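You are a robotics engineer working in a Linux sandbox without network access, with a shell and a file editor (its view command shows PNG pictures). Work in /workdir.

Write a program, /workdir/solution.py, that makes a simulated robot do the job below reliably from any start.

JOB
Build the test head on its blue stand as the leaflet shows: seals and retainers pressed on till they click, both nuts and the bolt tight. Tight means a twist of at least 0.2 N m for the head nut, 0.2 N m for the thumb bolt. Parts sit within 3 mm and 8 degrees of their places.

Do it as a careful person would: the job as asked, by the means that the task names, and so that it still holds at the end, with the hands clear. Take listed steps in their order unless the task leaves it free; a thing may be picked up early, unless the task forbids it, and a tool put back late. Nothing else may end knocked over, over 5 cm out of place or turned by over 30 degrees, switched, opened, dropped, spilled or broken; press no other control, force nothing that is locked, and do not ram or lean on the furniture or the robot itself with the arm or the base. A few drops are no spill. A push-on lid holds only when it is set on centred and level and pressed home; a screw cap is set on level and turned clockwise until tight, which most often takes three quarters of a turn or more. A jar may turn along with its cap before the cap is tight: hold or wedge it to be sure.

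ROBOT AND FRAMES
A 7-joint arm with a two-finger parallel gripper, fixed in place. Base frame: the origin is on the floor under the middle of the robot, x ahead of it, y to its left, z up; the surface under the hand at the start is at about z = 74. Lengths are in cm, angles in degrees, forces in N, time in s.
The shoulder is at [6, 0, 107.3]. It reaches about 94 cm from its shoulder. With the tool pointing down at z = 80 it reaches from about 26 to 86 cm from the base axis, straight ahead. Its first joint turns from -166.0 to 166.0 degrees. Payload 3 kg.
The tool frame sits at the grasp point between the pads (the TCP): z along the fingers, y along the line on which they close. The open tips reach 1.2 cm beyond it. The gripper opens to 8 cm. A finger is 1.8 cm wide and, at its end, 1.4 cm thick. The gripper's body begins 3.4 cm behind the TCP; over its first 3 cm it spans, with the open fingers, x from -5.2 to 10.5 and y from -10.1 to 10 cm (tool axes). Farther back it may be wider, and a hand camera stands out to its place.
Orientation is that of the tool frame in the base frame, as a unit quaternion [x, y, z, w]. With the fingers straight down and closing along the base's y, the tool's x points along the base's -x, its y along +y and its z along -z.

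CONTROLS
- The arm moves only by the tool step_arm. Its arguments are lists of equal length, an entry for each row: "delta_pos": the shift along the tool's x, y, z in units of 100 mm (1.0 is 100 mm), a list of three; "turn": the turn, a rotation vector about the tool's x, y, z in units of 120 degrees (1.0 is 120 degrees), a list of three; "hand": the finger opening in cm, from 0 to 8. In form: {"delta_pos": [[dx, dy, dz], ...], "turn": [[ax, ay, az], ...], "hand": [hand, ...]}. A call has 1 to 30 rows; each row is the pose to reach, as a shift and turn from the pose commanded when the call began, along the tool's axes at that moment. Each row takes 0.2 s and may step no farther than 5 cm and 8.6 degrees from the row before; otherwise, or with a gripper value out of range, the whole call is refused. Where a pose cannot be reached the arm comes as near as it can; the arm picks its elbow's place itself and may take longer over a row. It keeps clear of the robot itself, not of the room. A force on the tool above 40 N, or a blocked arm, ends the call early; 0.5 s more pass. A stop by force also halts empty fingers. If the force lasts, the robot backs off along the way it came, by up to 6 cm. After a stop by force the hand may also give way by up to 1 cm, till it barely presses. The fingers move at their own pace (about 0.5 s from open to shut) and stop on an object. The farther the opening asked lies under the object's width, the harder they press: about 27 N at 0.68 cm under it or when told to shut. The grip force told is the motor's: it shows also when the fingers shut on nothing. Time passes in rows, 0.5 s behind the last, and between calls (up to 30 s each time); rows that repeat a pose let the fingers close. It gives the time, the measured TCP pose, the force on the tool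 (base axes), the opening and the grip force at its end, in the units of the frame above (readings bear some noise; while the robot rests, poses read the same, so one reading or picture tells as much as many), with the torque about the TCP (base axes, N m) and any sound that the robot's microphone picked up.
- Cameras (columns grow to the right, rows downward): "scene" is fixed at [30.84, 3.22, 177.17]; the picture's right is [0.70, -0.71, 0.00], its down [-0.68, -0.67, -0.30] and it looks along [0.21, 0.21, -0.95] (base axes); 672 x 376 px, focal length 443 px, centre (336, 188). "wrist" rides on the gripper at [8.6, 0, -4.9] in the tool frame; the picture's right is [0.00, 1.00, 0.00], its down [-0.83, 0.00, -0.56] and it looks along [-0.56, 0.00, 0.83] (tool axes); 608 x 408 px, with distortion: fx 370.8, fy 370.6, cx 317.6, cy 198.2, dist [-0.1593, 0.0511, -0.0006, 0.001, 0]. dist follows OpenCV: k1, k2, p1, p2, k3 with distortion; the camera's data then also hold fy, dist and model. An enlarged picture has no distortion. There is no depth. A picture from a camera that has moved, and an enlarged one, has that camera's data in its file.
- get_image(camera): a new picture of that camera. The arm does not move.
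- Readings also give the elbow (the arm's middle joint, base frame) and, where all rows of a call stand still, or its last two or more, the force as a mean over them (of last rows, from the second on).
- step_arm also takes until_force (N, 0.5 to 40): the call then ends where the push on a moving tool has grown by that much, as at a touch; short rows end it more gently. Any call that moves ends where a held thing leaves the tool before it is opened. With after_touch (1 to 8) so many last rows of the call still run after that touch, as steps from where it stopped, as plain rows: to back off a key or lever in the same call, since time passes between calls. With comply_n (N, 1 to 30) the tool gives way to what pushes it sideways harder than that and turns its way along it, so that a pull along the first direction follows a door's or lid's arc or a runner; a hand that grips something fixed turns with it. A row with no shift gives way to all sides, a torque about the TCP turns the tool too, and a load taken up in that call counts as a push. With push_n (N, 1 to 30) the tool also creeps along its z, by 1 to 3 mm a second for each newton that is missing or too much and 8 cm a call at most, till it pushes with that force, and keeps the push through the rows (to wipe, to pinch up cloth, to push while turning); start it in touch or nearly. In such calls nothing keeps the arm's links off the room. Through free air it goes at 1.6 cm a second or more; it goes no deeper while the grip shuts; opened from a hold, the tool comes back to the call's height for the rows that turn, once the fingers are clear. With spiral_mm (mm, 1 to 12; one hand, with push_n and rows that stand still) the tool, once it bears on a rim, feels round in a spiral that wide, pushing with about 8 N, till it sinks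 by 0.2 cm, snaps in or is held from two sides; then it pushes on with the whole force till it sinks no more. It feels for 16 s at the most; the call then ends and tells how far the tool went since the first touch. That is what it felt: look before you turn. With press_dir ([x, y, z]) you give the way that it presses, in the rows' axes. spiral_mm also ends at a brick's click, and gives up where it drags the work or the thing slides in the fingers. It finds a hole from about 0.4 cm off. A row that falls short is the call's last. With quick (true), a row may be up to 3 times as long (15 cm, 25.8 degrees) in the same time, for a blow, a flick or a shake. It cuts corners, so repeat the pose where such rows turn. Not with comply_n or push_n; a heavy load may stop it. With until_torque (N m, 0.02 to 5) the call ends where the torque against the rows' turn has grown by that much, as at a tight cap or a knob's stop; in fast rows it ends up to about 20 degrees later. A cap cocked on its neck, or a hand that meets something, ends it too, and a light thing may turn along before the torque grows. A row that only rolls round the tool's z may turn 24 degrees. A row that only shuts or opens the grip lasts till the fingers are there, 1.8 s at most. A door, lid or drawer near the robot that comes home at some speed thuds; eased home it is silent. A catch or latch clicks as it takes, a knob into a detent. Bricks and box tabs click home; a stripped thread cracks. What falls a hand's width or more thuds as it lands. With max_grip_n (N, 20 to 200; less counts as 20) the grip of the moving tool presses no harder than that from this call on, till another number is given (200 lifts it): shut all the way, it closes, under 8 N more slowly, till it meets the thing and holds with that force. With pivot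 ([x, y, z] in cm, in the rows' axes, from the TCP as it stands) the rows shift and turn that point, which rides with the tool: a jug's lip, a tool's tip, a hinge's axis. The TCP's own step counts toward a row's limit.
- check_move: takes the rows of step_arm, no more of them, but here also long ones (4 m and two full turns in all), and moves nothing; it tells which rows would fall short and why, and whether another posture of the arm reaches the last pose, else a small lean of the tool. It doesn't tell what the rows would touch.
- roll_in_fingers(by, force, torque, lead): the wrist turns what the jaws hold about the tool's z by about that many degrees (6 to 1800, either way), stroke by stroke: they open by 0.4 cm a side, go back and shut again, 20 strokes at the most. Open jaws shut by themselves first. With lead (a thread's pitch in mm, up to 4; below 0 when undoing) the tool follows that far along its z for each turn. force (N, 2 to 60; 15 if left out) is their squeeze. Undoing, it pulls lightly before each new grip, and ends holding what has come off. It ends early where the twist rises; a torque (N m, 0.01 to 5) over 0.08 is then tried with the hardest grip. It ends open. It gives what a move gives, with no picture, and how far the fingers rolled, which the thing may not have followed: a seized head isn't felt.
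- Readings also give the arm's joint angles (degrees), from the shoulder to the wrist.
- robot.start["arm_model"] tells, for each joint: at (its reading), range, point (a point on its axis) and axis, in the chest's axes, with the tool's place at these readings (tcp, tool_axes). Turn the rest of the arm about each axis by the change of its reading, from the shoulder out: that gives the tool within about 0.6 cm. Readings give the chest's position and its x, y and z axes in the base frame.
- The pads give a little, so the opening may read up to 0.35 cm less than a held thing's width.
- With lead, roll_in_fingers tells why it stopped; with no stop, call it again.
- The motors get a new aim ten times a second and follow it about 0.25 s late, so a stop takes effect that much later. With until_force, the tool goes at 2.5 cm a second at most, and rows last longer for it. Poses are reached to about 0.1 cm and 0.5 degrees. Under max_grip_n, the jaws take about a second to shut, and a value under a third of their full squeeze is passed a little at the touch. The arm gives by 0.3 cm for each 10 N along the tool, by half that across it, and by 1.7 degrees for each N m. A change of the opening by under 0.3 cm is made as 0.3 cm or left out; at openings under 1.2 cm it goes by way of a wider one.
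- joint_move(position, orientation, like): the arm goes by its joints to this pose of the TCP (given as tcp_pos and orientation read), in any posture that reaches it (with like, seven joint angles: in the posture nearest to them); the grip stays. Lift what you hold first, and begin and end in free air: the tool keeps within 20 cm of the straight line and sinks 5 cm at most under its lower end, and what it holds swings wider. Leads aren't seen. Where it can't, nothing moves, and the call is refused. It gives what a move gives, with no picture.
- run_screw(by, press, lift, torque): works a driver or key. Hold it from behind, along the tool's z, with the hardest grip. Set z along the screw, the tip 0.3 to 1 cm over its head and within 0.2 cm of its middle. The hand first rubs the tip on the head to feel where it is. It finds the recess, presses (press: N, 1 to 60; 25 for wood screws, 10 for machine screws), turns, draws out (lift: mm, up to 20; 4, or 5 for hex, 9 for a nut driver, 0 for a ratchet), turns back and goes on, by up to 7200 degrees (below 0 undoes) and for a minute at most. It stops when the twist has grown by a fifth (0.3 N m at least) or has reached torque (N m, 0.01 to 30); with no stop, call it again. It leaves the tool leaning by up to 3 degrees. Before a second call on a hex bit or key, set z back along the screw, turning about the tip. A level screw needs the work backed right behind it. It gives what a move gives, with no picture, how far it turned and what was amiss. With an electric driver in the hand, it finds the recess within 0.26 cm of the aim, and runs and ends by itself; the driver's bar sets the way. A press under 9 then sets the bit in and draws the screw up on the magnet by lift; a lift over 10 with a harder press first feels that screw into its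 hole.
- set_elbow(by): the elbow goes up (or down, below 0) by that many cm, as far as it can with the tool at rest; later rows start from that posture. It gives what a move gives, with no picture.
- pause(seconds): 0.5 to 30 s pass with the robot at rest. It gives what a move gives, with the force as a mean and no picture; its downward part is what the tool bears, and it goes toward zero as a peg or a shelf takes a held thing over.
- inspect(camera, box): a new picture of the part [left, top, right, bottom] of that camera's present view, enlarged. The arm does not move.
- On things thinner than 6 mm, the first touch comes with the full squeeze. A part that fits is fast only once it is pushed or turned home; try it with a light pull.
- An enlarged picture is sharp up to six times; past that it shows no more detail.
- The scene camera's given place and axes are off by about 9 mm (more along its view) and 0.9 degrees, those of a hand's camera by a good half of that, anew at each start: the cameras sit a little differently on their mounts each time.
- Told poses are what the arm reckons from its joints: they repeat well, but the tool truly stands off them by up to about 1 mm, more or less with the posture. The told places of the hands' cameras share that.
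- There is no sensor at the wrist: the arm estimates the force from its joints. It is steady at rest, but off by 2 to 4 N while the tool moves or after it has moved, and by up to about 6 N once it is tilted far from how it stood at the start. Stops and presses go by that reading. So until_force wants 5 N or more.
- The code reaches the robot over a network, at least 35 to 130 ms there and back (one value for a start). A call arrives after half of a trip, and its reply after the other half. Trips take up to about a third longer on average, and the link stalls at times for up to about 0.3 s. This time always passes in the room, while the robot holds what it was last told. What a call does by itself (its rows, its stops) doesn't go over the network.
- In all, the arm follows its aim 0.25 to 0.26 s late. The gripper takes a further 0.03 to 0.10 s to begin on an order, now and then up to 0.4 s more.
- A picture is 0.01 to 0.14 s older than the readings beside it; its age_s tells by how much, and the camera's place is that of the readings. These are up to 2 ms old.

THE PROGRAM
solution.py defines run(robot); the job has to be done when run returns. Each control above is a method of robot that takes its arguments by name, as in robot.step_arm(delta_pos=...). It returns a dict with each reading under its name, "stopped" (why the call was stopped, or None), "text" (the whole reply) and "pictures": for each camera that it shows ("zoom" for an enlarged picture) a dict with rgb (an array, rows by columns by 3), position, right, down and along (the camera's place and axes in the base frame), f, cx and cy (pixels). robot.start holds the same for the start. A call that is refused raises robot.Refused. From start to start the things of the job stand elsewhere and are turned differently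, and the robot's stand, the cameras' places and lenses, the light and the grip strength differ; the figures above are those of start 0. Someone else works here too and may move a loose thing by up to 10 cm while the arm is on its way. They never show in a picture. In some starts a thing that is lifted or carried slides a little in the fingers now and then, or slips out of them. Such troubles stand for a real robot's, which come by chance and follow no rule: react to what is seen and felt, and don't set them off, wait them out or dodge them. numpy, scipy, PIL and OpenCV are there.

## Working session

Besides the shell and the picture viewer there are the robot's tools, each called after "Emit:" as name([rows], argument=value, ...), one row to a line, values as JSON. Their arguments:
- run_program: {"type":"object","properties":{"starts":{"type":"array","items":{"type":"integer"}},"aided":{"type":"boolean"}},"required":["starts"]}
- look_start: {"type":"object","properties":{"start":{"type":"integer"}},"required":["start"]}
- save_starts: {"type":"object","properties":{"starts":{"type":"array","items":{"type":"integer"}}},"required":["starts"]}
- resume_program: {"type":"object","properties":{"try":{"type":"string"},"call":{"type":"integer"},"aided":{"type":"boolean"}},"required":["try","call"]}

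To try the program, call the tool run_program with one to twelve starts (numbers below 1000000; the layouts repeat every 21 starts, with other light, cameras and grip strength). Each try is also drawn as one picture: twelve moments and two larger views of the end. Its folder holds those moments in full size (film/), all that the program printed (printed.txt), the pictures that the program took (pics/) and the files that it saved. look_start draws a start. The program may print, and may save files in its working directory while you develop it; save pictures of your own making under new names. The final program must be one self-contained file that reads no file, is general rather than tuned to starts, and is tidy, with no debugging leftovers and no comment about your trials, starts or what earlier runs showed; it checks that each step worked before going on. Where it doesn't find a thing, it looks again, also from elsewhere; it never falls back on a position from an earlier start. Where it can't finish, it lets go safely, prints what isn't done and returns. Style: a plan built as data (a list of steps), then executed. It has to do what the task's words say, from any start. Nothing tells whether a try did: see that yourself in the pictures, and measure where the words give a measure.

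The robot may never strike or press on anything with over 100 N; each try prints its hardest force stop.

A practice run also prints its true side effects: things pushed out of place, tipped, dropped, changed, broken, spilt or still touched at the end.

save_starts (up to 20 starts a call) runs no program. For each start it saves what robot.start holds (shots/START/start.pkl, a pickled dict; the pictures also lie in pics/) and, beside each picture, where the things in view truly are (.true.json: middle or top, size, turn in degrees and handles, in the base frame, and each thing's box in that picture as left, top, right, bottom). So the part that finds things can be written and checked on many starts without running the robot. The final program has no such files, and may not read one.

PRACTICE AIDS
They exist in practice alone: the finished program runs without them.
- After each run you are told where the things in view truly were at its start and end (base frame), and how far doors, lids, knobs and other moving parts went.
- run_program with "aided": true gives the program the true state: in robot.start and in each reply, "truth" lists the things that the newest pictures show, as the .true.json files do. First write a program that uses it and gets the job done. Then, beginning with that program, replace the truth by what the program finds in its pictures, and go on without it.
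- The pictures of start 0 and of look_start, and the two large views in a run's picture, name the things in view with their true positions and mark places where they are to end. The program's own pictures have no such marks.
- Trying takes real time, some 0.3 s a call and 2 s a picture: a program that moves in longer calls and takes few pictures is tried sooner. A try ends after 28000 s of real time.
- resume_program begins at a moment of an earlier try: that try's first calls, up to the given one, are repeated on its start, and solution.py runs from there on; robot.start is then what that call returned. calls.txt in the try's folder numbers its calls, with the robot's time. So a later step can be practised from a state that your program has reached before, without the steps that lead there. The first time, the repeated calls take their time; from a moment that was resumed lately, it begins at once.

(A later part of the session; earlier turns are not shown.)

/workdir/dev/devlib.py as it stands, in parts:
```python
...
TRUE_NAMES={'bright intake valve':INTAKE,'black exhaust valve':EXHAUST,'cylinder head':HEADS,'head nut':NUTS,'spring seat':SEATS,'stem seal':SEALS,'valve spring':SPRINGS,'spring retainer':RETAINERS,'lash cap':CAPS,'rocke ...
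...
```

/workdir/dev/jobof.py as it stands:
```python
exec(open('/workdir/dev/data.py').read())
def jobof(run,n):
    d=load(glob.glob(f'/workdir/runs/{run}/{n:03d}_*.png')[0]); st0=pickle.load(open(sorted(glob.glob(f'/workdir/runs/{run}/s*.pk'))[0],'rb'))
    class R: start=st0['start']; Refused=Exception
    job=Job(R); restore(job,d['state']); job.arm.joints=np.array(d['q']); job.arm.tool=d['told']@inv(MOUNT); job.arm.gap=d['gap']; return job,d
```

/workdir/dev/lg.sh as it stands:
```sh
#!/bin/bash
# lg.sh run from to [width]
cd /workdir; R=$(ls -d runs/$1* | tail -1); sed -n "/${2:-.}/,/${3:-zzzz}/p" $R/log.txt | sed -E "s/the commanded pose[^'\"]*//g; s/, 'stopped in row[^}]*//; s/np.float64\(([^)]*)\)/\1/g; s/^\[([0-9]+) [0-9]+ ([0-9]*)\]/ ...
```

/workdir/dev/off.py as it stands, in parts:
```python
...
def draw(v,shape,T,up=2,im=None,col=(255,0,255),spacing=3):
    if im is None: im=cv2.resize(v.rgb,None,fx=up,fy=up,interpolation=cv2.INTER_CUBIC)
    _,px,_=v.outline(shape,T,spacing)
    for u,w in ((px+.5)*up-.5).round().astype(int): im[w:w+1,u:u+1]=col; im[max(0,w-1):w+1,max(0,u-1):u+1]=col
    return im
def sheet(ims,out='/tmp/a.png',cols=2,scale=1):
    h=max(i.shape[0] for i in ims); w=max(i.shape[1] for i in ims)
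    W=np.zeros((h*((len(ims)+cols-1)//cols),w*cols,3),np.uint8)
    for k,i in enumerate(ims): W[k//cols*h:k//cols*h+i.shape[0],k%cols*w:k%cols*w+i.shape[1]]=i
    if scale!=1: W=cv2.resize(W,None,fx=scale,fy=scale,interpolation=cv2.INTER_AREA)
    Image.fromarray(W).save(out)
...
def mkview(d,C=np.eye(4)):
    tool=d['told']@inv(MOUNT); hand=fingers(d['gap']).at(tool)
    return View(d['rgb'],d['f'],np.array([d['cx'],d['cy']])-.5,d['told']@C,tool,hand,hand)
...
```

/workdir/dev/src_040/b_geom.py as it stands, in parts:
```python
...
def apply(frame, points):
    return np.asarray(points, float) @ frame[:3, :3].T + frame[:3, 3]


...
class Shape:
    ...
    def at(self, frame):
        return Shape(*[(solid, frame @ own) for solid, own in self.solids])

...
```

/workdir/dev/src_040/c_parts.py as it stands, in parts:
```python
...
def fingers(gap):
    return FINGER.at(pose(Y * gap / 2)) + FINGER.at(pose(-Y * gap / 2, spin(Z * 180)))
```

Emit:
run_program(starts=[43,45,48,50,52,54,55,56,57,59,60,61], aided=true)

```text
start 43: the program ran to its end; ended at 1504 s after 662 calls; force stops 0; side effects: none; picture: runs/040_start43/film.png
truly, at the start (base frame, cm): bright intake valve middle [44.7, 63.7, 78.5], turned 25.0 degrees; black exhaust valve middle [63.0, 55.1, 78.5], turned -121.0 degrees; cylinder head middle [30.9, 50.6, 76.4], turned -58.0 degrees; spring seat middle [59.4, 22.6, 75.8], turned -45.0 degrees; valve spring middle [62.9, 38.1, 75.6], turned -50.0 degrees; lash cap middle [58.3, 51.7, 74.5], turned -12.0 degrees; spring seat middle [63.6, 26.9, 75.8], turned -45.0 degrees; valve spring middle [83.8, 10.3, 75.6], turned 45.0 degrees; lash cap middle [42.1, 44.3, 74.5], turned -59.0 degrees; rocker carrier middle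 [66.3, 48.2, 77.7], turned -92.0 degrees; stem seal middle [61.6, 7.8, 74.5], turned -27.0 degrees; spring retainer middle [87.8, 21.4, 75.3], turned -52.0 degrees; head nut middle [41.3, 32.2, 74.7], turned 44.0 degrees; stem seal middle [71.2, 23.1, 75.3], turned 7.0 degrees; spring retainer middle [67.3, 10.9, 75.3], turned 130.0 degrees; head nut middle [24.8, 77.4, 74.7], turned -121.0 degrees
truly, at the end (base frame, cm): cylinder head middle [51.6, 44.5, 80.0], turned -46.0 degrees; spring seat middle [52.4, 42.4, 81.5], turned 8.0 degrees; valve spring middle [49.5, 45.4, 83.2], turned -93.0 degrees; lash cap middle [52.4, 42.5, 86.2], turned -158.0 degrees; spring seat middle [49.4, 45.4, 81.5], turned 5.0 degrees; valve spring middle [52.4, 42.4, 83.2], turned 104.0 degrees; lash cap middle [49.6, 45.4, 86.2], turned -60.0 degrees; rocker carrier middle [52.4, 45.4, 84.9], turned -46.0 degrees; spring retainer middle [52.4, 42.4, 85.0], turned -126.0 degrees; head nut middle [46.9, 49.2, 80.3], turned 118.0 degrees; spring retainer middle [49.5, 45.4, 85.0], turned 163.0 degrees; head nut middle [56.3, 39.9, 80.3], turned 109.0 degrees; thumb bolt middle [52.8, 45.7, 85.4], turned 109.0 degrees; leaflet middle [63.8, 74.8, 87.3], turned -42.0 degrees; kitting board middle [71.4, 21.9, 76.9], turned -45.0 degrees
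put intake valve: it slipped in the fingers
done

start 45: the program ran to its end; ended at 1307 s after 596 calls; force stops 0; side effects: none; picture: runs/040_start45/film.png
truly, at the start (base frame, cm): bright intake valve middle [46.4, 30.5, 78.5], turned 100.0 degrees; black exhaust valve middle [71.6, 2.1, 78.5], turned -20.0 degrees; cylinder head middle [49.9, 21.1, 76.4], turned -155.0 degrees; spring seat middle [48.0, -21.0, 75.8], turned -90.0 degrees; valve spring middle [63.3, -45.4, 75.2], turned 3.0 degrees; lash cap middle [77.3, 11.8, 74.5], turned 139.0 degrees; spring seat middle [54.0, -21.0, 75.8], turned -90.0 degrees; valve spring middle [52.2, -49.2, 75.6], turned 57.0 degrees; lash cap middle [53.4, 12.2, 74.5], turned -84.0 degrees; rocker carrier middle [79.5, -30.6, 77.7], turned 50.0 degrees; spring retainer middle [40.0, -14.2, 74.5], turned 42.0 degrees; head nut middle [64.0, 33.2, 74.7], turned 13.0 degrees; stem seal middle [68.4, -4.3, 74.5], turned 176.0 degrees; spring retainer middle [40.5, -34.7, 74.5], turned 39.0 degrees; head nut middle [43.1, 36.9, 74.7], turned 128.0 degrees; thumb bolt middle [45.8, -5.8, 74.9], turned -68.0 degrees
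truly, at the end (base frame, cm): cylinder head middle [58.0, 0.0, 80.0], turned -90.0 degrees; spring seat middle [57.2, 2.1, 81.5], turned -80.0 degrees; valve spring middle [57.1, -2.2, 83.2], turned 13.0 degrees; lash cap middle [57.2, -2.1, 86.2], turned 128.0 degrees; spring seat middle [57.1, -2.1, 81.5], turned -42.0 degrees; valve spring middle [57.1, 2.1, 83.2], turned 128.0 degrees; lash cap middle [57.2, 2.1, 86.2], turned -146.0 degrees; rocker carrier middle [59.1, -0.1, 84.9], turned -90.0 degrees; spring retainer middle [57.1, 2.1, 85.0], turned 61.0 degrees; head nut middle [58.0, -6.6, 80.3], turned -111.0 degrees; spring retainer middle [57.1, -2.1, 85.0], turned 117.0 degrees; head nut middle [58.0, 6.6, 80.3], turned 155.0 degrees; thumb bolt middle [59.7, 0.0, 85.4], turned 121.0 degrees; leaflet middle [90.5, 2.4, 87.3], turned -87.0 degrees; kitting board middle [56.0, -30.0, 76.9], turned -90.0 degrees
done

start 48: the program ran to its end; ended at 1366 s after 640 calls; force stops 0; side effects: none; picture: runs/040_start48/film.png
truly, at the start (base frame, cm): bright intake valve middle [33.4, 42.5, 78.5], turned -103.0 degrees; black exhaust valve middle [57.5, 38.3, 78.5], turned -153.0 degrees; cylinder head middle [27.2, 54.0, 76.4], turned 12.0 degrees; spring seat middle [59.4, 8.5, 75.8], turned -45.0 degrees; valve spring middle [57.7, 19.8, 75.6], turned -62.0 degrees; lash cap middle [43.7, 23.0, 74.5], turned 175.0 degrees; spring seat middle [63.6, 12.7, 75.8], turned -45.0 degrees; valve spring middle [84.3, 22.6, 75.6], turned 77.0 degrees; lash cap middle [38.8, 30.2, 74.5], turned -105.0 degrees; rocker carrier middle [81.6, 2.7, 78.5], turned -59.0 degrees; stem seal middle [65.6, -1.0, 75.3], turned 61.0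 degrees; spring retainer middle [64.3, 33.5, 74.5], turned 57.0 degrees; head nut middle [38.7, 38.2, 74.7], turned 95.0 degrees; stem seal middle [54.4, 2.4, 74.5], turned -72.0 degrees; spring retainer middle [90.0, 13.4, 74.5], turned 101.0 degrees; head nut middle [50.0, 42.7, 74.7], turned 58.0 degrees
truly, at the end (base frame, cm): cylinder head middle [51.6, 30.5, 80.0], turned -45.0 degrees; spring seat middle [52.4, 28.4, 81.5], turned -40.0 degrees; valve spring middle [49.5, 31.3, 83.2], turned -5.0 degrees; lash cap middle [52.5, 28.4, 86.2], turned 163.0 degrees; spring seat middle [49.4, 31.3, 81.5], turned -40.0 degrees; valve spring middle [52.5, 28.4, 83.2], turned 71.0 degrees; lash cap middle [49.5, 31.3, 86.2], turned -111.0 degrees; rocker carrier middle [52.4, 31.2, 84.9], turned -45.0 degrees; spring retainer middle [49.5, 31.3, 85.0], turned 103.0 degrees; head nut middle [56.3, 25.7, 80.3], turned 23.0 degrees; spring retainer middle [52.5, 28.3, 85.0], turned 84.0 degrees; head nut middle [46.9, 35.1, 80.3], turned -28.0 degrees; thumb bolt middle [52.8, 31.7, 85.4], turned -172.0 degrees; leaflet middle [73.5, 51.8, 87.3], turned -30.0 degrees; kitting board middle [71.4, 7.8, 76.9], turned -45.0 degrees
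put exhaust lash cap: the fingers did not close on the lash cap as meant
done

start 50: the program ran to its end; ended at 1407 s after 658 calls; force stops 0; side effects: none; picture: runs/040_start50/film.png
truly, at the start (base frame, cm): bright intake valve middle [42.8, 50.7, 78.5], turned 72.0 degrees; black exhaust valve middle [13.3, 73.8, 78.5], turned -23.0 degrees; cylinder head middle [38.0, 28.4, 76.4], turned -44.0 degrees; spring seat middle [48.8, 19.1, 75.8], turned -45.0 degrees; valve spring middle [52.3, 32.3, 75.6], turned 69.0 degrees; lash cap middle [53.2, 40.6, 74.5], turned -25.0 degrees; spring seat middle [53.0, 23.3, 75.8], turned -45.0 degrees; valve spring middle [77.1, 5.2, 75.6], turned 65.0 degrees; rocker carrier middle [76.0, 37.5, 77.7], turned -98.0 degrees; stem seal middle [48.6, 48.1, 74.5], turned 65.0 degrees; spring retainer middle [68.1, 33.8, 74.5], turned -159.0 degrees; head nut middle [15.4, 47.9, 74.7], turned -83.0 degrees; stem seal middle [56.1, 1.2, 74.5], turned 101.0 degrees; spring retainer middle [53.9, 13.2, 75.3], turned 177.0 degrees; head nut middle [26.7, 60.7, 74.7], turned -99.0 degrees; thumb bolt middle [62.6, 41.7, 74.9], turned 119.0 degrees
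truly, at the end (base frame, cm): cylinder head middle [41.0, 41.1, 80.0], turned -44.0 degrees; spring seat middle [41.8, 38.9, 81.5], turned 9.0 degrees; valve spring middle [38.8, 41.9, 83.2], turned 82.0 degrees; lash cap middle [41.9, 39.0, 86.2], turned -29.0 degrees; spring seat middle [38.8, 41.9, 81.5], turned 1.0 degrees; valve spring middle [41.9, 38.9, 83.2], turned 141.0 degrees; lash cap middle [38.9, 41.9, 86.2], turned 31.0 degrees; rocker carrier middle [41.8, 41.9, 84.9], turned -45.0 degrees; spring retainer middle [41.9, 38.9, 85.0], turned -144.0 degrees; head nut middle [36.3, 45.7, 80.3], turned -48.0 degrees; spring retainer middle [38.9, 41.9, 85.0], turned -138.0 degrees; head nut middle [45.7, 36.4, 80.3], turned 156.0 degrees; thumb bolt middle [42.2, 42.3, 85.4], turned -161.0 degrees; leaflet middle [57.9, 72.5, 87.3], turned -49.0 degrees; kitting board middle [60.8, 18.4, 76.9], turned -45.0 degrees
put intake valve: it slipped in the fingers
put cylinder head: it slipped in the fingers
done

start 52: the program ran to its end; ended at 809 s after 366 calls; force stops 1, the hardest at 40 N; side effects: none; picture: runs/040_start52/film.png
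truly, at the start (base frame, cm): bright intake valve middle [40.5, 58.7, 78.5], turned -162.0 degrees; black exhaust valve middle [19.9, 61.3, 78.5], turned -179.0 degrees; cylinder head middle [25.4, 42.3, 76.4], turned -69.0 degrees; spring seat middle [48.8, 19.1, 75.8], turned -45.0 degrees; valve spring middle [44.6, 12.4, 75.6], turned -116.0 degrees; lash cap middle [45.0, 48.4, 74.5], turned 67.0 degrees; spring seat middle [53.0, 23.3, 75.8], turned -45.0 degrees; valve spring middle [81.3, 35.0, 75.6], turned -8.0 degrees; lash cap middle [43.6, 52.2, 74.5], turned -143.0 degrees; rocker carrier middle [72.8, 37.8, 77.7], turned -57.0 degrees; stem seal middle [62.0, 7.2, 75.3], turned -7.0 degrees; spring retainer middle [70.6, 2.2, 74.5], turned 95.0 degrees; head nut middle [26.6, 60.2, 74.7], turned -82.0 degrees; stem seal middle [77.7, 16.2, 74.7], turned -132.0 degrees; spring retainer middle [57.0, 16.1, 75.3], turned -157.0 degrees; head nut middle [46.5, 61.7, 74.7], turned 140.0 degrees
truly, at the end (base frame, cm): 
put exhaust nut: it slipped in the fingers
put exhaust nut: the fingers met something on their way to the head nut
put exhaust nut: the fingers met something on their way to the head nut
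put exhaust nut: the fingers met something on their way to the head nut
put exhaust nut: the fingers met something on their way to the head nut
put exhaust nut: the fingers met something on their way to the head nut
put exhaust nut: the fingers met something on their way to the head nut
not done: put exhaust nut, tighten exhaust nut, align cylinder head, put intake spring seat, put exhaust spring seat, put intake stem seal, press intake stem seal, put exhaust stem seal, press exhaust stem seal, put intake valve spring, put exhaust valve spring, put intake spring retainer, press intake spring retainer, put exhaust spring retainer, press exhaust spring retainer, put intake lash cap, put exhaust lash cap, put rocker carrier, put thumb bolt, tighten thumb bolt, withdraw

start 54: the program ran to its end; ended at 1455 s after 641 calls; force stops 1, the hardest at 40 N; side effects: none; picture: runs/040_start54/film.png
truly, at the start (base frame, cm): bright intake valve middle [48.6, 55.5, 78.5], turned 84.0 degrees; black exhaust valve middle [24.0, 40.7, 78.5], turned -70.0 degrees; cylinder head middle [24.0, 82.6, 76.4], turned -116.0 degrees; spring seat middle [48.8, 26.2, 75.8], turned -45.0 degrees; valve spring middle [47.9, 15.5, 75.6], turned 166.0 degrees; lash cap middle [61.2, 30.5, 75.3], turned -87.0 degrees; spring seat middle [53.0, 30.4, 75.8], turned -45.0 degrees; valve spring middle [34.0, 39.6, 75.6], turned -94.0 degrees; rocker carrier middle [81.3, 19.3, 77.7], turned 118.0 degrees; stem seal middle [56.1, 46.3, 74.5], turned 1.0 degrees; spring retainer middle [67.5, 2.3, 74.5], turned -8.0 degrees; head nut middle [24.7, 65.6, 74.7], turned -70.0 degrees; stem seal middle [76.7, 29.4, 74.5], turned 110.0 degrees; spring retainer middle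 [59.6, 25.4, 75.3], turned 142.0 degrees; head nut middle [39.5, 69.2, 74.7], turned -98.0 degrees; thumb bolt middle [74.9, 40.6, 74.9], turned -5.0 degrees
truly, at the end (base frame, cm): cylinder head middle [41.0, 48.0, 80.0], turned -45.0 degrees; spring seat middle [38.8, 48.9, 81.5], turned 0.0 degrees; valve spring middle [41.8, 46.0, 83.2], turned -127.0 degrees; lash cap middle [38.9, 48.9, 86.2], turned -60.0 degrees; spring seat middle [41.8, 45.9, 81.5], turned 0.0 degrees; valve spring middle [38.8, 48.8, 83.2], turned -72.0 degrees; lash cap middle [41.8, 46.0, 86.2], turned -38.0 degrees; rocker carrier middle [41.8, 48.9, 84.9], turned -45.0 degrees; spring retainer middle [41.8, 45.9, 85.0], turned 77.0 degrees; head nut middle [45.7, 43.4, 80.3], turned -26.0 degrees; spring retainer middle [38.9, 48.9, 85.0], turned 178.0 degrees; head nut middle [36.3, 52.8, 80.3], turned -45.0 degrees; thumb bolt middle [42.2, 49.2, 85.4], turned 177.0 degrees; leaflet middle [58.4, 75.1, 87.3], turned -38.0 degrees; kitting board middle [60.8, 25.5, 76.9], turned -45.0 degrees
done

start 55: the program ran to its end; ended at 1396 s after 593 calls; force stops 0; side effects: none; picture: runs/040_start55/film.png
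truly, at the start (base frame, cm): bright intake valve middle [47.8, 28.0, 78.5], turned 137.0 degrees; black exhaust valve middle [33.8, 32.8, 78.5], turned -98.0 degrees; cylinder head middle [15.8, 58.6, 76.4], turned -93.0 degrees; spring seat middle [48.8, 19.1, 75.8], turned -45.0 degrees; valve spring middle [38.9, 22.1, 75.6], turned -156.0 degrees; lash cap middle [30.7, 59.0, 74.5], turned 20.0 degrees; spring seat middle [53.0, 23.3, 75.8], turned -45.0 degrees; valve spring middle [80.2, 26.3, 75.6], turned 176.0 degrees; lash cap middle [68.2, 0.8, 74.5], turned 22.0 degrees; rocker carrier middle [80.3, 13.2, 77.7], turned -160.0 degrees; stem seal middle [67.8, 4.4, 74.5], turned 147.0 degrees; spring retainer middle [50.6, 32.7, 74.5], turned 172.0 degrees; head nut middle [43.5, 55.4, 74.7], turned -170.0 degrees; stem seal middle [45.8, 10.2, 74.5], turned 78.0 degrees; spring retainer middle [61.2, 20.9, 75.3], turned -70.0 degrees; head nut middle [15.5, 75.4, 74.7], turned 156.0 degrees
truly, at the end (base frame, cm): cylinder head middle [41.1, 41.0, 80.0], turned -45.0 degrees; spring seat middle [41.9, 38.8, 81.5], turned 9.0 degrees; valve spring middle [39.0, 41.9, 83.2], turned -107.0 degrees; lash cap middle [39.0, 41.9, 86.2], turned 9.0 degrees; spring seat middle [39.0, 41.8, 81.5], turned 0.0 degrees; valve spring middle [41.9, 38.9, 83.2], turned -127.0 degrees; lash cap middle [41.9, 38.9, 86.2], turned 111.0 degrees; rocker carrier middle [41.9, 41.8, 84.9], turned -45.0 degrees; spring retainer middle [41.9, 38.9, 85.0], turned -108.0 degrees; head nut middle [36.3, 45.7, 80.3], turned -104.0 degrees; spring retainer middle [38.9, 41.8, 85.0], turned -34.0 degrees; head nut middle [45.7, 36.3, 80.3], turned 28.0 degrees; thumb bolt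 middle [42.3, 42.2, 85.4], turned 171.0 degrees; leaflet middle [68.5, 61.2, 87.3], turned -43.0 degrees; kitting board middle [60.8, 18.4, 76.9], turned -45.0 degrees
done

start 56: the program ran to its end; ended at 1369 s after 639 calls; force stops 1, the hardest at 40 N; side effects: none; picture: runs/040_start56/film.png
truly, at the start (base frame, cm): bright intake valve middle [27.2, 83.1, 78.5], turned -90.0 degrees; black exhaust valve middle [12.4, 71.3, 78.5], turned 84.0 degrees; cylinder head middle [15.9, 58.3, 76.4], turned -141.0 degrees; spring seat middle [36.3, 30.5, 75.8], turned -38.0 degrees; valve spring middle [59.9, 34.5, 76.4], turned -86.0 degrees; lash cap middle [23.2, 68.5, 74.5], turned -35.0 degrees; spring seat middle [40.0, 35.2, 75.8], turned -38.0 degrees; valve spring middle [41.8, 57.2, 75.6], turned -74.0 degrees; lash cap middle [23.8, 52.8, 74.5], turned 46.0 degrees; rocker carrier middle [69.9, 46.7, 77.7], turned 69.0 degrees; stem seal middle [45.9, 38.4, 75.3], turned 40.0 degrees; spring retainer middle [49.1, 33.5, 75.3], turned -57.0 degrees; head nut middle [33.8, 65.4, 74.7], turned -90.0 degrees; stem seal middle [30.5, 48.0, 74.5], turned -52.0 degrees; spring retainer middle [70.9, 26.2, 74.5], turned -36.0 degrees; head nut middle [4.1, 62.2, 74.7], turned 122.0 degrees
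truly, at the end (base frame, cm): cylinder head middle [34.0, 55.1, 80.0], turned -45.0 degrees; spring seat middle [31.9, 55.9, 81.5], turned -13.0 degrees; valve spring middle [34.9, 53.0, 83.2], turned -42.0 degrees; lash cap middle [34.9, 53.0, 86.2], turned -54.0 degrees; spring seat middle [34.8, 52.9, 81.5], turned -14.0 degrees; valve spring middle [31.9, 56.0, 83.2], turned -59.0 degrees; lash cap middle [31.9, 56.0, 86.2], turned 60.0 degrees; rocker carrier middle [34.8, 55.9, 84.9], turned -45.0 degrees; spring retainer middle [31.9, 56.0, 85.0], turned -32.0 degrees; head nut middle [29.3, 59.8, 80.3], turned -34.0 degrees; spring retainer middle [34.8, 53.0, 85.0], turned 28.0 degrees; head nut middle [38.6, 50.5, 80.3], turned 143.0 degrees; thumb bolt middle [35.2, 56.3, 85.4], turned -27.0 degrees; leaflet middle [52.7, 69.6, 87.3], turned -46.0 degrees; kitting board middle [48.4, 31.2, 76.9], turned -38.0 degrees
done

start 57: the program ran to its end; ended at 1492 s after 672 calls; force stops 0; side effects: none; picture: runs/040_start57/film.png
truly, at the start (base frame, cm): bright intake valve middle [37.9, 58.6, 78.5], turned 0.0 degrees; black exhaust valve middle [30.4, 53.8, 78.5], turned 111.0 degrees; cylinder head middle [31.2, 31.0, 76.4], turned 114.0 degrees; spring seat middle [55.6, 11.1, 75.8], turned -47.0 degrees; valve spring middle [60.2, 28.3, 75.6], turned -47.0 degrees; lash cap middle [57.9, 40.7, 74.5], turned -132.0 degrees; spring seat middle [60.0, 15.2, 75.8], turned -47.0 degrees; valve spring middle [71.8, 28.0, 75.6], turned -142.0 degrees; lash cap middle [76.3, -2.3, 74.5], turned -103.0 degrees; rocker carrier middle [66.5, 2.7, 78.5], turned -66.0 degrees; stem seal middle [58.0, 25.1, 74.5], turned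 -149.0 degrees; spring retainer middle [79.7, 14.6, 75.0], turned 156.0 degrees; head nut middle [44.1, 47.4, 74.7], turned 110.0 degrees; stem seal middle [52.4, 3.5, 74.5], turned -163.0 degrees; spring retainer middle [74.8, 10.3, 75.3], turned 138.0 degrees; head nut middle [25.4, 66.5, 74.7], turned -24.0 degrees
truly, at the end (base frame, cm): cylinder head middle [48.1, 34.0, 80.0], turned -45.0 degrees; spring seat middle [46.0, 34.8, 81.5], turned 3.0 degrees; valve spring middle [46.0, 34.8, 83.2], turned -2.0 degrees; lash cap middle [45.9, 34.8, 86.2], turned -121.0 degrees; spring seat middle [49.0, 31.8, 81.5], turned -32.0 degrees; valve spring middle [48.9, 31.9, 83.2], turned -160.0 degrees; lash cap middle [48.9, 31.8, 86.2], turned -80.0 degrees; rocker carrier middle [48.8, 34.8, 84.9], turned -45.0 degrees; spring retainer middle [48.9, 31.8, 85.0], turned -176.0 degrees; head nut middle [52.8, 29.3, 80.3], turned 1.0 degrees; spring retainer middle [46.0, 34.8, 85.0], turned 173.0 degrees; head nut middle [43.4, 38.6, 80.3], turned -143.0 degrees; thumb bolt middle [49.3, 35.2, 85.4], turned 158.0 degrees; leaflet middle [72.2, 50.6, 87.3], turned -37.0 degrees; kitting board middle [67.6, 10.0, 76.9], turned -47.0 degrees
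put exhaust lash cap: the lash cap does not go down
done

start 59: the program ran to its end; ended at 1294 s after 593 calls; force stops 0; side effects: none; picture: runs/040_start59/film.png
truly, at the start (base frame, cm): bright intake valve middle [45.3, 29.4, 78.5], turned -136.0 degrees; black exhaust valve middle [42.4, 68.0, 78.5], turned 14.0 degrees; cylinder head middle [35.5, 43.9, 76.4], turned 59.0 degrees; spring seat middle [59.4, 15.6, 75.8], turned -45.0 degrees; valve spring middle [53.1, 23.2, 75.6], turned 12.0 degrees; lash cap middle [86.3, 15.5, 75.3], turned 159.0 degrees; spring seat middle [63.6, 19.8, 75.8], turned -45.0 degrees; valve spring middle [63.9, 36.6, 75.6], turned -126.0 degrees; lash cap middle [89.9, 19.7, 74.5], turned 48.0 degrees; rocker carrier middle [65.5, 7.4, 78.5], turned 155.0 degrees; stem seal middle [46.4, 19.1, 74.5], turned 150.0 degrees; spring retainer middle [74.9, -6.2, 74.5], turned 137.0 degrees; head nut middle [25.1, 48.9, 74.7], turned 113.0 degrees; stem seal middle [60.1, 43.8, 74.5], turned -137.0 degrees; spring retainer middle [52.5, 12.1, 74.5], turned -1.0 degrees; head nut middle [47.3, 51.7, 74.7], turned -67.0 degrees
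truly, at the end (base frame, cm): cylinder head middle [51.6, 37.5, 80.0], turned -45.0 degrees; spring seat middle [52.5, 35.3, 81.5], turned -21.0 degrees; valve spring middle [52.6, 35.3, 83.2], turned -14.0 degrees; lash cap middle [52.5, 35.4, 86.2], turned -120.0 degrees; spring seat middle [49.5, 38.3, 81.5], turned 1.0 degrees; valve spring middle [49.6, 38.3, 83.2], turned -141.0 degrees; lash cap middle [49.6, 38.3, 86.2], turned 67.0 degrees; rocker carrier middle [52.4, 38.3, 84.9], turned -45.0 degrees; spring retainer middle [52.5, 35.4, 85.0], turned 142.0 degrees; head nut middle [47.0, 42.1, 80.3], turned -9.0 degrees; spring retainer middle [49.5, 38.3, 85.0], turned 24.0 degrees; head nut middle [56.3, 32.8, 80.3], turned -161.0 degrees; thumb bolt middle [52.8, 38.7, 85.4], turned -173.0 degrees; leaflet middle [72.3, 59.4, 87.3], turned -43.0 degrees; kitting board middle [71.4, 14.8, 76.9], turned -45.0 degrees
done

start 60: the program ran to its end; ended at 1266 s after 580 calls; force stops 0; side effects: none; picture: runs/040_start60/film.png
truly, at the start (base frame, cm): bright intake valve middle [54.9, 50.8, 78.5], turned 9.0 degrees; black exhaust valve middle [27.7, 51.2, 78.5], turned -72.0 degrees; cylinder head middle [9.1, 82.3, 76.4], turned 24.0 degrees; spring seat middle [48.8, 26.2, 75.8], turned -45.0 degrees; valve spring middle [58.2, 24.8, 76.4], turned 172.0 degrees; lash cap middle [34.1, 40.3, 74.5], turned -130.0 degrees; spring seat middle [53.0, 30.4, 75.8], turned -45.0 degrees; valve spring middle [48.8, 37.5, 75.6], turned -134.0 degrees; lash cap middle [65.6, 43.1, 74.5], turned 55.0 degrees; rocker carrier middle [77.4, 9.6, 77.7], turned -167.0 degrees; stem seal middle [75.4, 33.3, 74.5], turned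 -162.0 degrees; spring retainer middle [68.1, 30.1, 75.3], turned 48.0 degrees; head nut middle [21.8, 70.2, 74.7], turned 85.0 degrees; stem seal middle [45.1, 19.5, 74.5], turned -92.0 degrees; spring retainer middle [62.1, 22.2, 75.3], turned 34.0 degrees; head nut middle [17.5, 58.6, 74.7], turned 46.0 degrees
truly, at the end (base frame, cm): cylinder head middle [41.0, 48.1, 80.0], turned -45.0 degrees; spring seat middle [41.9, 46.0, 81.5], turned 1.0 degrees; valve spring middle [39.0, 49.0, 83.2], turned -147.0 degrees; lash cap middle [38.9, 49.0, 86.2], turned -125.0 degrees; spring seat middle [38.9, 49.0, 81.5], turned 0.0 degrees; valve spring middle [41.9, 46.0, 83.2], turned -107.0 degrees; lash cap middle [41.9, 46.0, 86.2], turned 75.0 degrees; rocker carrier middle [41.9, 48.9, 84.9], turned -45.0 degrees; spring retainer middle [38.9, 49.0, 85.0], turned 102.0 degrees; head nut middle [45.7, 43.4, 80.3], turned -33.0 degrees; spring retainer middle [41.9, 46.0, 85.0], turned 99.0 degrees; head nut middle [36.3, 52.8, 80.3], turned 80.0 degrees; thumb bolt middle [42.2, 49.3, 85.4], turned -149.0 degrees; leaflet middle [55.4, 78.0, 87.3], turned -59.0 degrees; kitting board middle [60.8, 25.5, 76.9], turned -45.0 degrees
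done

start 61: the program ran to its end; ended at 1554 s after 699 calls; force stops 0; side effects: none; picture: runs/040_start61/film.png
truly, at the start (base frame, cm): bright intake valve middle [64.8, 46.7, 78.5], turned 79.0 degrees; black exhaust valve middle [39.4, 70.7, 78.5], turned -37.0 degrees; cylinder head middle [40.5, 55.9, 76.4], turned -44.0 degrees; spring seat middle [59.4, 15.6, 75.8], turned -45.0 degrees; valve spring middle [62.1, 4.2, 75.2], turned -46.0 degrees; lash cap middle [65.4, 31.6, 74.5], turned -42.0 degrees; spring seat middle [63.6, 19.8, 75.8], turned -45.0 degrees; valve spring middle [48.4, 29.4, 75.6], turned 38.0 degrees; lash cap middle [44.6, 18.0, 74.5], turned -84.0 degrees; rocker carrier middle [87.0, -0.4, 77.7], turned -153.0 degrees; stem seal middle [65.9, 14.3, 75.3], turned -179.0 degrees; spring retainer middle [85.5, 32.3, 74.5], turned 3.0 degrees; head nut middle [57.2, 43.4, 74.7], turned 132.0 degrees; stem seal middle [89.8, 23.8, 74.5], turned -42.0 degrees; spring retainer middle [65.2, -3.7, 74.5], turned 141.0 degrees; head nut middle [36.9, 39.5, 74.7], turned 6.0 degrees
truly, at the end (base frame, cm): cylinder head middle [51.7, 37.4, 80.0], turned -44.0 degrees; spring seat middle [52.5, 35.3, 81.5], turned -51.0 degrees; valve spring middle [52.6, 35.3, 83.2], turned -155.0 degrees; lash cap middle [52.5, 35.3, 86.2], turned -35.0 degrees; spring seat middle [49.5, 38.3, 81.5], turned 7.0 degrees; valve spring middle [49.5, 38.3, 83.2], turned 68.0 degrees; lash cap middle [49.6, 38.3, 86.2], turned -64.0 degrees; rocker carrier middle [52.4, 38.2, 84.9], turned -44.0 degrees; spring retainer middle [52.5, 35.4, 85.0], turned 112.0 degrees; head nut middle [47.0, 42.1, 80.3], turned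 -55.0 degrees; spring retainer middle [49.5, 38.3, 85.0], turned -175.0 degrees; head nut middle [56.3, 32.8, 80.3], turned -93.0 degrees; thumb bolt middle [52.9, 38.7, 85.4], turned 158.0 degrees; leaflet middle [71.6, 64.8, 87.3], turned -54.0 degrees; kitting board middle [71.4, 14.8, 76.9], turned -45.0 degrees
secure: it slipped in the fingers
put intake nut: the head nut is not seen as it should sit in the fingers
done
```

```bash
cd /workdir; dev/lg.sh 040_start52 "===== put exhaust nut 0" "===== put exhaust nut 3" 200 | head -50; for s in 54 56; do echo "-- $s"; dev/lg.sh 040_start$s . zzz 200 | grep -B5 -A3 "passed its limit" | head -14; done
```

```text
195 076 ===== put exhaust nut 0
198 078 measure head nut .71 [-.01 .04 -.01] lean 0 | err [-. .1 .04] t0
200 079 measure head nut .67 [-.02 .03 -.] lean 0 | err [-.03 .14 .04] t0
202 079 at grasp [.02 -.06 .04] [.3 -.7 .8] tilt 0 None
203 079 gripped head nut 2.46 [.2 -1.4 .9]
205 079 >> step_arm {'stopped': 'row 3: the held thing left the tool'}
205 079 TROUBLE it slipped in the fingers
207 079 ===== put exhaust nut 1
209 080 drift .57 [. -.01 -.02]
209 080 on axis head nut .07 .11 [.07 .01 .31] lean 2.0 
211 081 drift .73 [.01 . -.]
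211 081 on axis head nut .07 .11 [.03 -.04 .95] lean 1.1 
215 082 drift .52 [-.01 . .]
215 082 on axis head nut .08 .11 [-.02 .06 .58] lean 2.1 
218 084 tell [49.22 64.47] seat .35/0 nut .51/180
221 086 measure head nut .53 [-.02 -. .] lean 180 
222 087 tell [49.46 64.53] seat .42/0
225 088 measure head nut .57 [.04 .04 -.] lean 180 
227 088 >> step_arm {'stopped': 'row 6: the arm was blocked (forearm on something outside)', 'hardest press of base, trunk or arm so far': '45 N'}
227 088 at grasp [-.12 .63 .99] [-.6 -2.3 .2] tilt 48 -30
227 088 TROUBLE the fingers met something on their way to the head nut
228 088 >> step_arm {'hardest press of base, trunk or arm so far': '45 N'}
229 088 >> step_arm {'hardest press of base, trunk or arm so far': '45 N'}
229 088 ===== put exhaust nut 2
230 088 >> step_arm {'hardest press of base, trunk or arm so far': '45 N'}
232 090 measure head nut .52 [.02 -.03 .] lean 180 
233 091 tell [49.52 64.55] seat .39/0
234 091 >> step_arm {'hardest press of base, trunk or arm so far': '45 N'}
235 092 measure head nut .56 [-.02 .03 -.01] lean 180 
236 092 >> step_arm {'hardest press of base, trunk or arm so far': '45 N'}
237 092 >> step_arm {'hardest press of base, trunk or arm so far': '45 N'}
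237 092 at grasp [.41 .34 1.02] [-.7 -1.1 .4] tilt 48 -30
237 092 TROUBLE the fingers met something on their way to the head nut
238 092 >> step_arm {'stopped': 'row 1: the arm was blocked (forearm on something outside)', 'hardest press of base, trunk or arm so far': '45 N'}
239 092 >> step_arm {'hardest press of base, trunk or arm so far': '45 N'}
239 092 ===== put exhaust nut 3
-- 54
583 174 gripped thumb bolt 2.48 [2.6 2.5 -2.]
587 175 bolt .46 [-.05 -. -.11]
588 176 bolt .55 [-.19 .12 -.21]
588 176 swung [-.51 -2.47 .63] | err [-.03 .1 .] t3
590 177 drift .65 [.06 .1 -.01]
592 177 >> step_arm {'stopped': 'row 28: the force on the tool passed its limit at 40 N (the readings are from after the stop)'}
592 177 down [-.05 -.13 .77] [3.8 -.2 -4.1]
595 178 drift .60 [.04 .13 .02]
595 178 on axis thumb bolt .55 .36 [-.02 -. .72] lean 1.6 
-- 56
578 177 gripped thumb bolt 2.46 [-.8 -1.6 3.3]
581 178 bolt .49 [.12 -.01 .02]
582 179 bolt .80 [-.08 -.04 -.12]
582 179 swung [.19 -1.01 -.14] 
584 180 drift .65 [.05 .06 -.01]
586 180 >> step_arm {'stopped': 'row 28: the force on the tool passed its limit at 40 N (the readings are from after the stop)'}
586 180 down [-.07 -.06 .9] [-.8 -2.3 -.8]
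588 181 bolt .57 [.03 .02 -.07]
589 182 bolt .80 [-.03 .09 -.1]
```

```bash
cd /workdir; for s in 43 45 48 50 55 57 59 60 61; do dev/lg.sh 040_start$s "===== put thumb bolt" "===== tighten thumb" 130 | grep -E "down|on axis|>>" | tr '\n' ' ' | cut -c1-260; echo; done; echo; dev/lg.sh 040_start57 "===== put exhaust lash cap 0" "===== put rocker" 170 | head -70
```

```text
608 189 >> step_arm {'stopped': 'row 28: FORCE'} 608 189 down [-.04 .12 .72] [6.3 5. -.7] 611 190 on axis thumb bolt .70 .46 [.01 -.01 .7] lean .3  

526 157 set down thumb bolt [49.01 22.95 75.23] lean 91 [.8 1.8 -.5] 547 163 down [.01 -.04 .71] [-2.8 .8 7.5] 550 164 on axis thumb bolt .73 .45 [-. -. .69] lean .4  

566 176 set down thumb bolt [37.07 50. 75.26] lean 90 [.5 -2.2 -1.5] 586 182 down [.04 -.05 .72] [.9 .6 3.7] 589 183 on axis thumb bolt .69 .45 [-.01 -.01 .69] lean .3  

593 201 set down thumb bolt [25.02 59.09 75.29] lean 89 [-1. .3 .5] 612 207 >> step_arm {'stopped': 'row 28: FORCE'} 612 207 down [. .13 .7] [-2.3 .4 2.4] 615 208 on axis thumb bolt .59 .37 [-.02 -. .7] lean 1.6  

544 165 down [.06 -.02 .65] [-1.5 -1.8 5.7] 547 166 on axis thumb bolt .72 .47 [-.02 -.01 .69] lean .4  

623 187 >> step_arm {'stopped': 'row 28: FORCE'} 623 187 down [.14 -.1 .75] [-1.4 2. -2.1] 626 188 on axis thumb bolt .71 .45 [. -.01 .69] lean .5  

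527 159 set down thumb bolt [30. 50.07 75.35] lean 89 [-1.2 -.3 1.1] 547 165 down [-.13 -.06 .67] [-1.8 -1.7 4.1] 550 166 on axis thumb bolt .70 .46 [-.01 . .69] lean .3  

534 175 down [-.08 .03 .69] [.7 -1.9 5.] 537 176 on axis thumb bolt .69 .40 [-.01 -. .69] lean .3  

634 185 set down thumb bolt [34.97 55.06 75.23] lean 90 [.4 -.3 1.8] 653 191 down [.07 -.01 .78] [-2.5 -1.6 6.6] 656 192 on axis thumb bolt .70 .48 [. . .69] lean .3  


530 161 ===== put exhaust lash cap 0
533 163 measure lash cap .74 [.1 -.15 .01] lean 0 | err [.03 .01 .02] t0
535 164 measure lash cap .70 [-.04 -. .01] lean 0 | err [-.01 .01 .02] t0
537 164 at grasp [-.04 -.05 -.1] [. .6 -.7] tilt 0 None
538 164 gripped lash cap 1.18 [.2 1.4 -1.3]
541 165 held lash cap .24 .76 .76 slid .28 [-.04 -.06 -.32] [.06 1.32 -.02] | err [.06 -.03 .02] t0
541 165 drift .66 [.02 . -.01]
543 165 >> step_arm {'stopped': 'row 5: FORCE'}
543 165 down [.03 .07 .24] [1.8 -.5 .4]
544 165 >> step_arm {'stopped': 'row 5: it sank and bears again, or is held from two sides', 'the tool went since the first touch': [.03, .0, .0]}
544 165 felt [.03 .12 .23] [1.8 .8 -.7]
546 166 held lash cap .80 .81 .80 slid .05 [-.03 -. -.04] [.47 2.17 -.05] | err [.06 -.09 .05] t1
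546 166 drift .69 [.02 -.02 -.]
548 166 down [-.06 .01 .26] [1.3 .9 6.]
549 166 >> step_arm {'stopped': 'row 5: it sank and bears again, or is held from two sides', 'the tool went since the first touch': [.08, -.23, -.02], 'heard': 'pop'}
549 166 felt [.19 -.09 .22] [. 1.5 -1.2]
550 166 >> step_arm {'heard': 'snap'}
551 167 held lash cap .52 .79 .79 slid .10 [-.06 .01 -.07] [.98 2.6 -.15] | err [.03 -. .17] t1
551 167 drift .72 [.03 .04 .02]
553 167 >> step_arm {'stopped': 'row 5: FORCE'}
553 167 down [.03 .04 .29] [.9 .1 .8]
554 167 >> step_arm {'stopped': 'row 5: it sank and bears again, or is held from two sides', 'the tool went since the first touch': [-.15, -.01, .01]}
554 167 felt [-.05 -.07 .29] [.5 1.1 -1.9]
555 167 TROUBLE the lash cap does not go down
560 167 set down lash cap [31.03 57.04 74.85] lean 6 [.6 -.7 .7]
565 168 drift .58 [.04 . -.]
565 168 on axis lash cap .80 .78 [-.03 -.01 -.03] lean 1.3 | err [.03 . -.03] t0
565 168 ===== put exhaust lash cap 1
567 169 drift .62 [.04 -.01 -.01]
567 169 on axis lash cap .18 .20 [-.03 .01 -.12] lean 6.4 | err [3.06 -2.98 -.13] t0
569 170 drift .62 [.03 -.05 -.]
569 170 on axis lash cap .15 .15 [.02 -.03 -.09] lean .7 | err [3. -3.09 -.09] t0
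572 171 drift .66 [.01 -.01 -.04]
572 171 on axis lash cap .20 .20 [-. .03 -.06] lean 2.4 | err [2.99 -2.97 -.1] t0
575 173 measure lash cap .74 [-.02 .05 .] lean 0 | err [-.01 -.06 .01] t0
577 174 measure lash cap .69 [-.02 .01 .] lean 0 | err [-.03 -.05 .02] t0
579 174 at grasp [.04 .04 .03] [.1 2.5 -.9] tilt 0 None
580 174 gripped lash cap 1.14 [.2 2.5 -.8]
583 175 held lash cap .64 .65 .64 slid .04 [-. . -.04] [.08 1.04 .01] | err [-. -.03 -.12] t0
583 175 drift .65 [.02 -.04 .]
585 175 down [.02 .09 .08] [-.9 1.1 3.8]
588 176 drift .65 [.04 -. -.01]
588 176 on axis lash cap .80 .81 [.02 -.05 .08] lean .2 | err [-.01 -.05 .07] t0
589 176 SAVED s24 call 589
589 176 ===== put rocker carrier 0
```

```bash
cd /workdir; dev/lg.sh 040_start48 "===== put exhaust lash cap 0" "===== put rocker" 170 | head -30; echo; dev/lg.sh 040_start61 "===== put intake nut 0" "===== tighten intake nut" 170 | head -40;  dev/lg.sh 040_start61 "===== secure 0" "===== put intake valve" 170 | head -30
```

```text
496 151 ===== put exhaust lash cap 0
498 152 board .51 .72 [-.04 -. -.16]
499 153 measure lash cap .74 [.03 .04 .] lean 0 | err [-.07 .02 .02] t0
501 155 tell [62.94 13.55] cap .28/154 bolt .13/180
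503 156 measure lash cap .71 [. -.02 -.] lean 0 | err [-.06 -.01 .02] t0
505 156 at grasp [.03 .03 -.04] [-.1 -1.2 -.1] tilt 0 None
506 156 gripped lash cap .0 [-.6 -1.2 -.1]
506 156 missed lash cap [43.64 22.99 74.52]
507 156 TROUBLE the fingers did not close on the lash cap as meant
512 157 drift .62 [.05 .02 -.02]
512 157 on axis lash cap .80 .80 [-.03 -. .02] lean .6 | err [-.01 .11 .01] t0
512 157 ===== put exhaust lash cap 1
515 159 tell [40.04 30.36] cap .70/0
518 161 measure lash cap .74 [-. .02 -.02] lean 0 | err [-.07 .06 .01] t0
520 163 tell [62.93 13.64] cap .31/180 bolt .13/180
522 165 tell [75.26 36.17] cap .01/103 bolt .17/180
524 166 measure lash cap .69 [-.02 -.01 .] lean 0 | err [-.09 .06 .01] t0
526 166 at grasp [.02 -.02 -.03] [-.6 -.3 1.3] tilt 0 None
527 166 gripped lash cap 1.22 [-.8 -.4 .5]
530 167 held lash cap .69 .69 .69 slid .02 [.01 .01 -.01] [.08 1.67 -.] | err [-.1 .01 .01] t0
530 167 drift .67 [.05 .03 -.03]
532 167 down [.03 .03 .05] [-.9 -2.4 7.1]
535 168 drift .71 [.06 .02 -.05]
535 168 on axis lash cap .79 .78 [-.04 -.02 .07] lean .7 | err [-.07 .03 .01] t0
536 168 SAVED s24 call 536
536 168 ===== put rocker carrier 0

157 076 ===== put intake nut 0
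160 078 measure head nut .71 [.02 -. .01] lean 0 | err [.09 -.02 .05] t0
163 079 measure head nut .61 [-.08 .01 -.02] lean 0 | err [.01 -.01 .03] t0
165 079 at grasp [-.04 .02 .04] [-.6 .9 2.4] tilt 0 None
166 079 gripped head nut 2.48 [-.1 .3 1.8]
169 080 held head nut .22 .40 .30 slid .47 [-.87 -.28 -.03] [-.27 .01 -.3] | err [-.3 .82 -.03] t1
169 080 drift .62 [-.05 -.01 -.]
171 080 >> step_arm {'stopped': 'row 5: FORCE'}
171 080 down [-.02 .04 1.77] [-.2 -1.2 .4]
172 080 >> step_arm {'stopped': 'row 5: it sank and bears again, or is held from two sides', 'the tool went since the first touch': [.13, -.4, -.55]}
172 080 felt [.35 -.15 1.16] [-.1 .1 2.4]
174 081 held head nut .20 .25 .22 slid .92 [-.19 -.54 -.72] [1.36 -14.16 -2.69] | err [-.22 1.42 1.03] t5
174 081 TROUBLE the head nut is not seen as it should sit in the fingers
178 081 >> step_arm {'stopped': 'row 4: FORCE'}
179 081 set down head nut [38.98 49.04 75.48] lean 4 [.6 -.7 3.6]
182 081 ===== put intake nut 1
184 082 drift .53 [-.07 -.09 .12]
184 082 on axis head nut .07 .11 [-.05 -.01 .31] lean 2.3 | err [8.04 -5.08 6.06] t0
186 083 drift .43 [-.04 -.01 -.03]
186 083 on axis head nut .06 .10 [.05 -.06 .52] lean 2.6 | err [8.09 -5.16 6.12] t0
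189 084 drift .59 [-. -.06 .03]
189 084 on axis head nut .07 .15 [-.04 -. -.11] lean 1.3 | err [8.11 -5.09 5.54] t0
192 086 measure head nut .76 [-.04 -1.81 .01] lean 0 | err [.06 -.03 .03] t0
194 087 measure head nut .71 [-. .02 .01] lean 0 | err [.06 -.01 .04] t0
196 087 at grasp [-. -.06 -.02] [.9 -.5 2.8] tilt 0 None
197 087 gripped head nut 2.4 [.7 -.6 3.]
200 088 held head nut .80 .80 .80 slid .05 [.01 .04 .01] [.56 -.26 -.] | err [.07 -.05 .03] t0
200 088 drift .56 [.03 -.1 -.01]
202 088 >> step_arm {'stopped': 'row 7: FORCE'}
202 088 down [-.1 .03 .78] [-.1 .8 3.2]
205 089 drift .58 [.05 -.09 .01]
205 089 on axis head nut .77 .55 [-.07 .01 .73] lean .2 | err [.07 .02 -.04] t0
206 089 SAVED s06 call 206
206 089 ===== tighten intake nut 0
65 044 ===== secure 0
67 045 board .72 .73 [.04 -. -.04]
68 046 measure thumb bolt .47 [-.06 -.1 .06] lean 90 
70 048 tell [70.36 -3.94] retainer .35/89 cap .24/180 valve .27/106 valve .41/95 seat .14/118
70 048 secure 90.1014223484225 [.8 .8 .8 .8 .8 .8 . . . . . .]
72 049 measure thumb bolt .47 [.18 -.01 -.05] lean 90 
74 049 at grasp [.04 -. .03] [-.2 -.5 1.8] tilt 12 12
75 049 gripped thumb bolt 2.48 [.1 -.4 1.6]
76 049 >> step_arm {'stopped': 'row 4: the held thing left the tool'}
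76 049 TROUBLE it slipped in the fingers
78 049 ===== secure 1
82 052 tell [70.58 -3.81] retainer .29/84 cap .30/180 valve .27/108 valve .39/108 bolt .53/91 seat .16/86
84 053 board .70 .73 [.05 . -.07]
85 054 measure thumb bolt .46 [-.16 .03 .01] lean 90 
87 056 tell [70.44 -3.87] retainer .36/95 cap .25/180 valve .25/82 valve .42/95 seat .14/88
87 056 secure 89.8335686494705 [.8 .8 .8 .8 .8 .8 . . . . . .]
89 057 measure thumb bolt .49 [.19 .03 -.03] lean 90 
91 057 at grasp [.03 -.07 .03] [1.5 . 1.4] tilt 12 12
92 057 gripped thumb bolt 2.44 [1.7 .2 1.5]
97 057 set down thumb bolt [38.96 30.04 75.25] lean 90 [1.2 -.3 2.5]
101 057 SAVED s02 call 101
101 057 ===== put intake valve 0
```

```bash
cd /workdir; dev/lg.sh 040_start57 "===== put exhaust spring retainer 0" "===== put intake lash" 170 | tail -14; cat > /tmp/t.py <<'E'
exec(open('/workdir/dev/jobof.py').read())
ims=[]
for run,n in (('040_start57',165),('040_start57',166),('040_start57',167),('040_start61',80),('040_start61',81),('040_start61',88)):
    job,d=jobof(run,n); v=mkview(d,d['state']['C']); h=job.held; v.screen=fingers(d['gap']).at(job.arm.tool)
    im=draw(v,h.kind.shape,job.arm.tool@h.pose,up=1,spacing=8); ims.append(im)
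    t=min([t for t in d['truth'] if TRUE_NAMES.get(t['name']) is h.kind],key=lambda t:norm(t['centre']-job.arm.tool[:3,3]))
    print(n,apply(h.pose,h.kind.middle),apply(inv(job.arm.tool),t['centre']),t['tilt'],d['gap'],[ (x['centre'],x['tilt']) for x in d['truth'] if 'retainer' in x['name']])
sheet(ims,cols=3,scale=.75)
E
OMP_NUM_THREADS=1 python3 /tmp/t.py
```

```text
451 141 gripped spring retainer 2.3 [.5 1.1 -2.1]
454 142 held spring retainer .31 .80 .80 slid .14 [-.08 -.02 -.11] [.16 -.63 -.] | err [.2 -.12 -.12] t1
454 142 drift .61 [.05 -.01 .02]
456 142 down [.02 .09 .19] [.8 -.6 3.7]
459 143 drift .63 [.05 .01 .03]
459 143 on axis spring retainer .81 .65 [. .01 .11] lean .1 | err [.04 .01 .] t0
460 143 SAVED s21 call 460
460 143 ===== press exhaust spring retainer 0
462 144 drift .65 [.07 .02 -.01]
465 144 >> step_arm {'stopped': 'row 7: FORCE'}
466 144 >> step_arm {'heard': 'snap'}
466 144 push 14 -.04 [-2.8 -.7 15.7]
470 144 SAVED s22 call 470
470 144 ===== put intake lash cap 0
165 [-0.1 -0.   1. ] [-0.07 -0.01  0.7 ] 0 1.18 [([48.9, 31.8, 85.0], 0), ([46.0, 34.8, 85.0], 0)]
166 [-0.11 -0.06  0.68] [-0.11  0.04  0.69] 1 1.18 [([48.9, 31.8, 85.0], 0), ([46.0, 34.8, 85.0], 0)]
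167 [-0.12 -0.07  0.64] [-0.12 -0.06  0.74] 1 1.14 [([48.9, 31.9, 85.0], 0), ([46.0, 34.8, 85.0], 0)]
80 [-0.47 -0.    1.21] [-0.54  0.08  1.17] 1 2.48 [([85.5, 32.3, 74.5], 0), ([65.2, -3.7, 74.5], 0)]
81 [-1.34 -0.28  1.18] [-0.62  0.06  1.11] 5 2.48 [([85.5, 32.3, 74.5], 0), ([65.2, -3.7, 74.5], 0)]
88 [-0.05  0.    1.15] [0.05 0.03 1.18] 0 2.4 [([85.5, 32.3, 74.5], 0), ([65.2, -3.7, 74.5], 0)]
```

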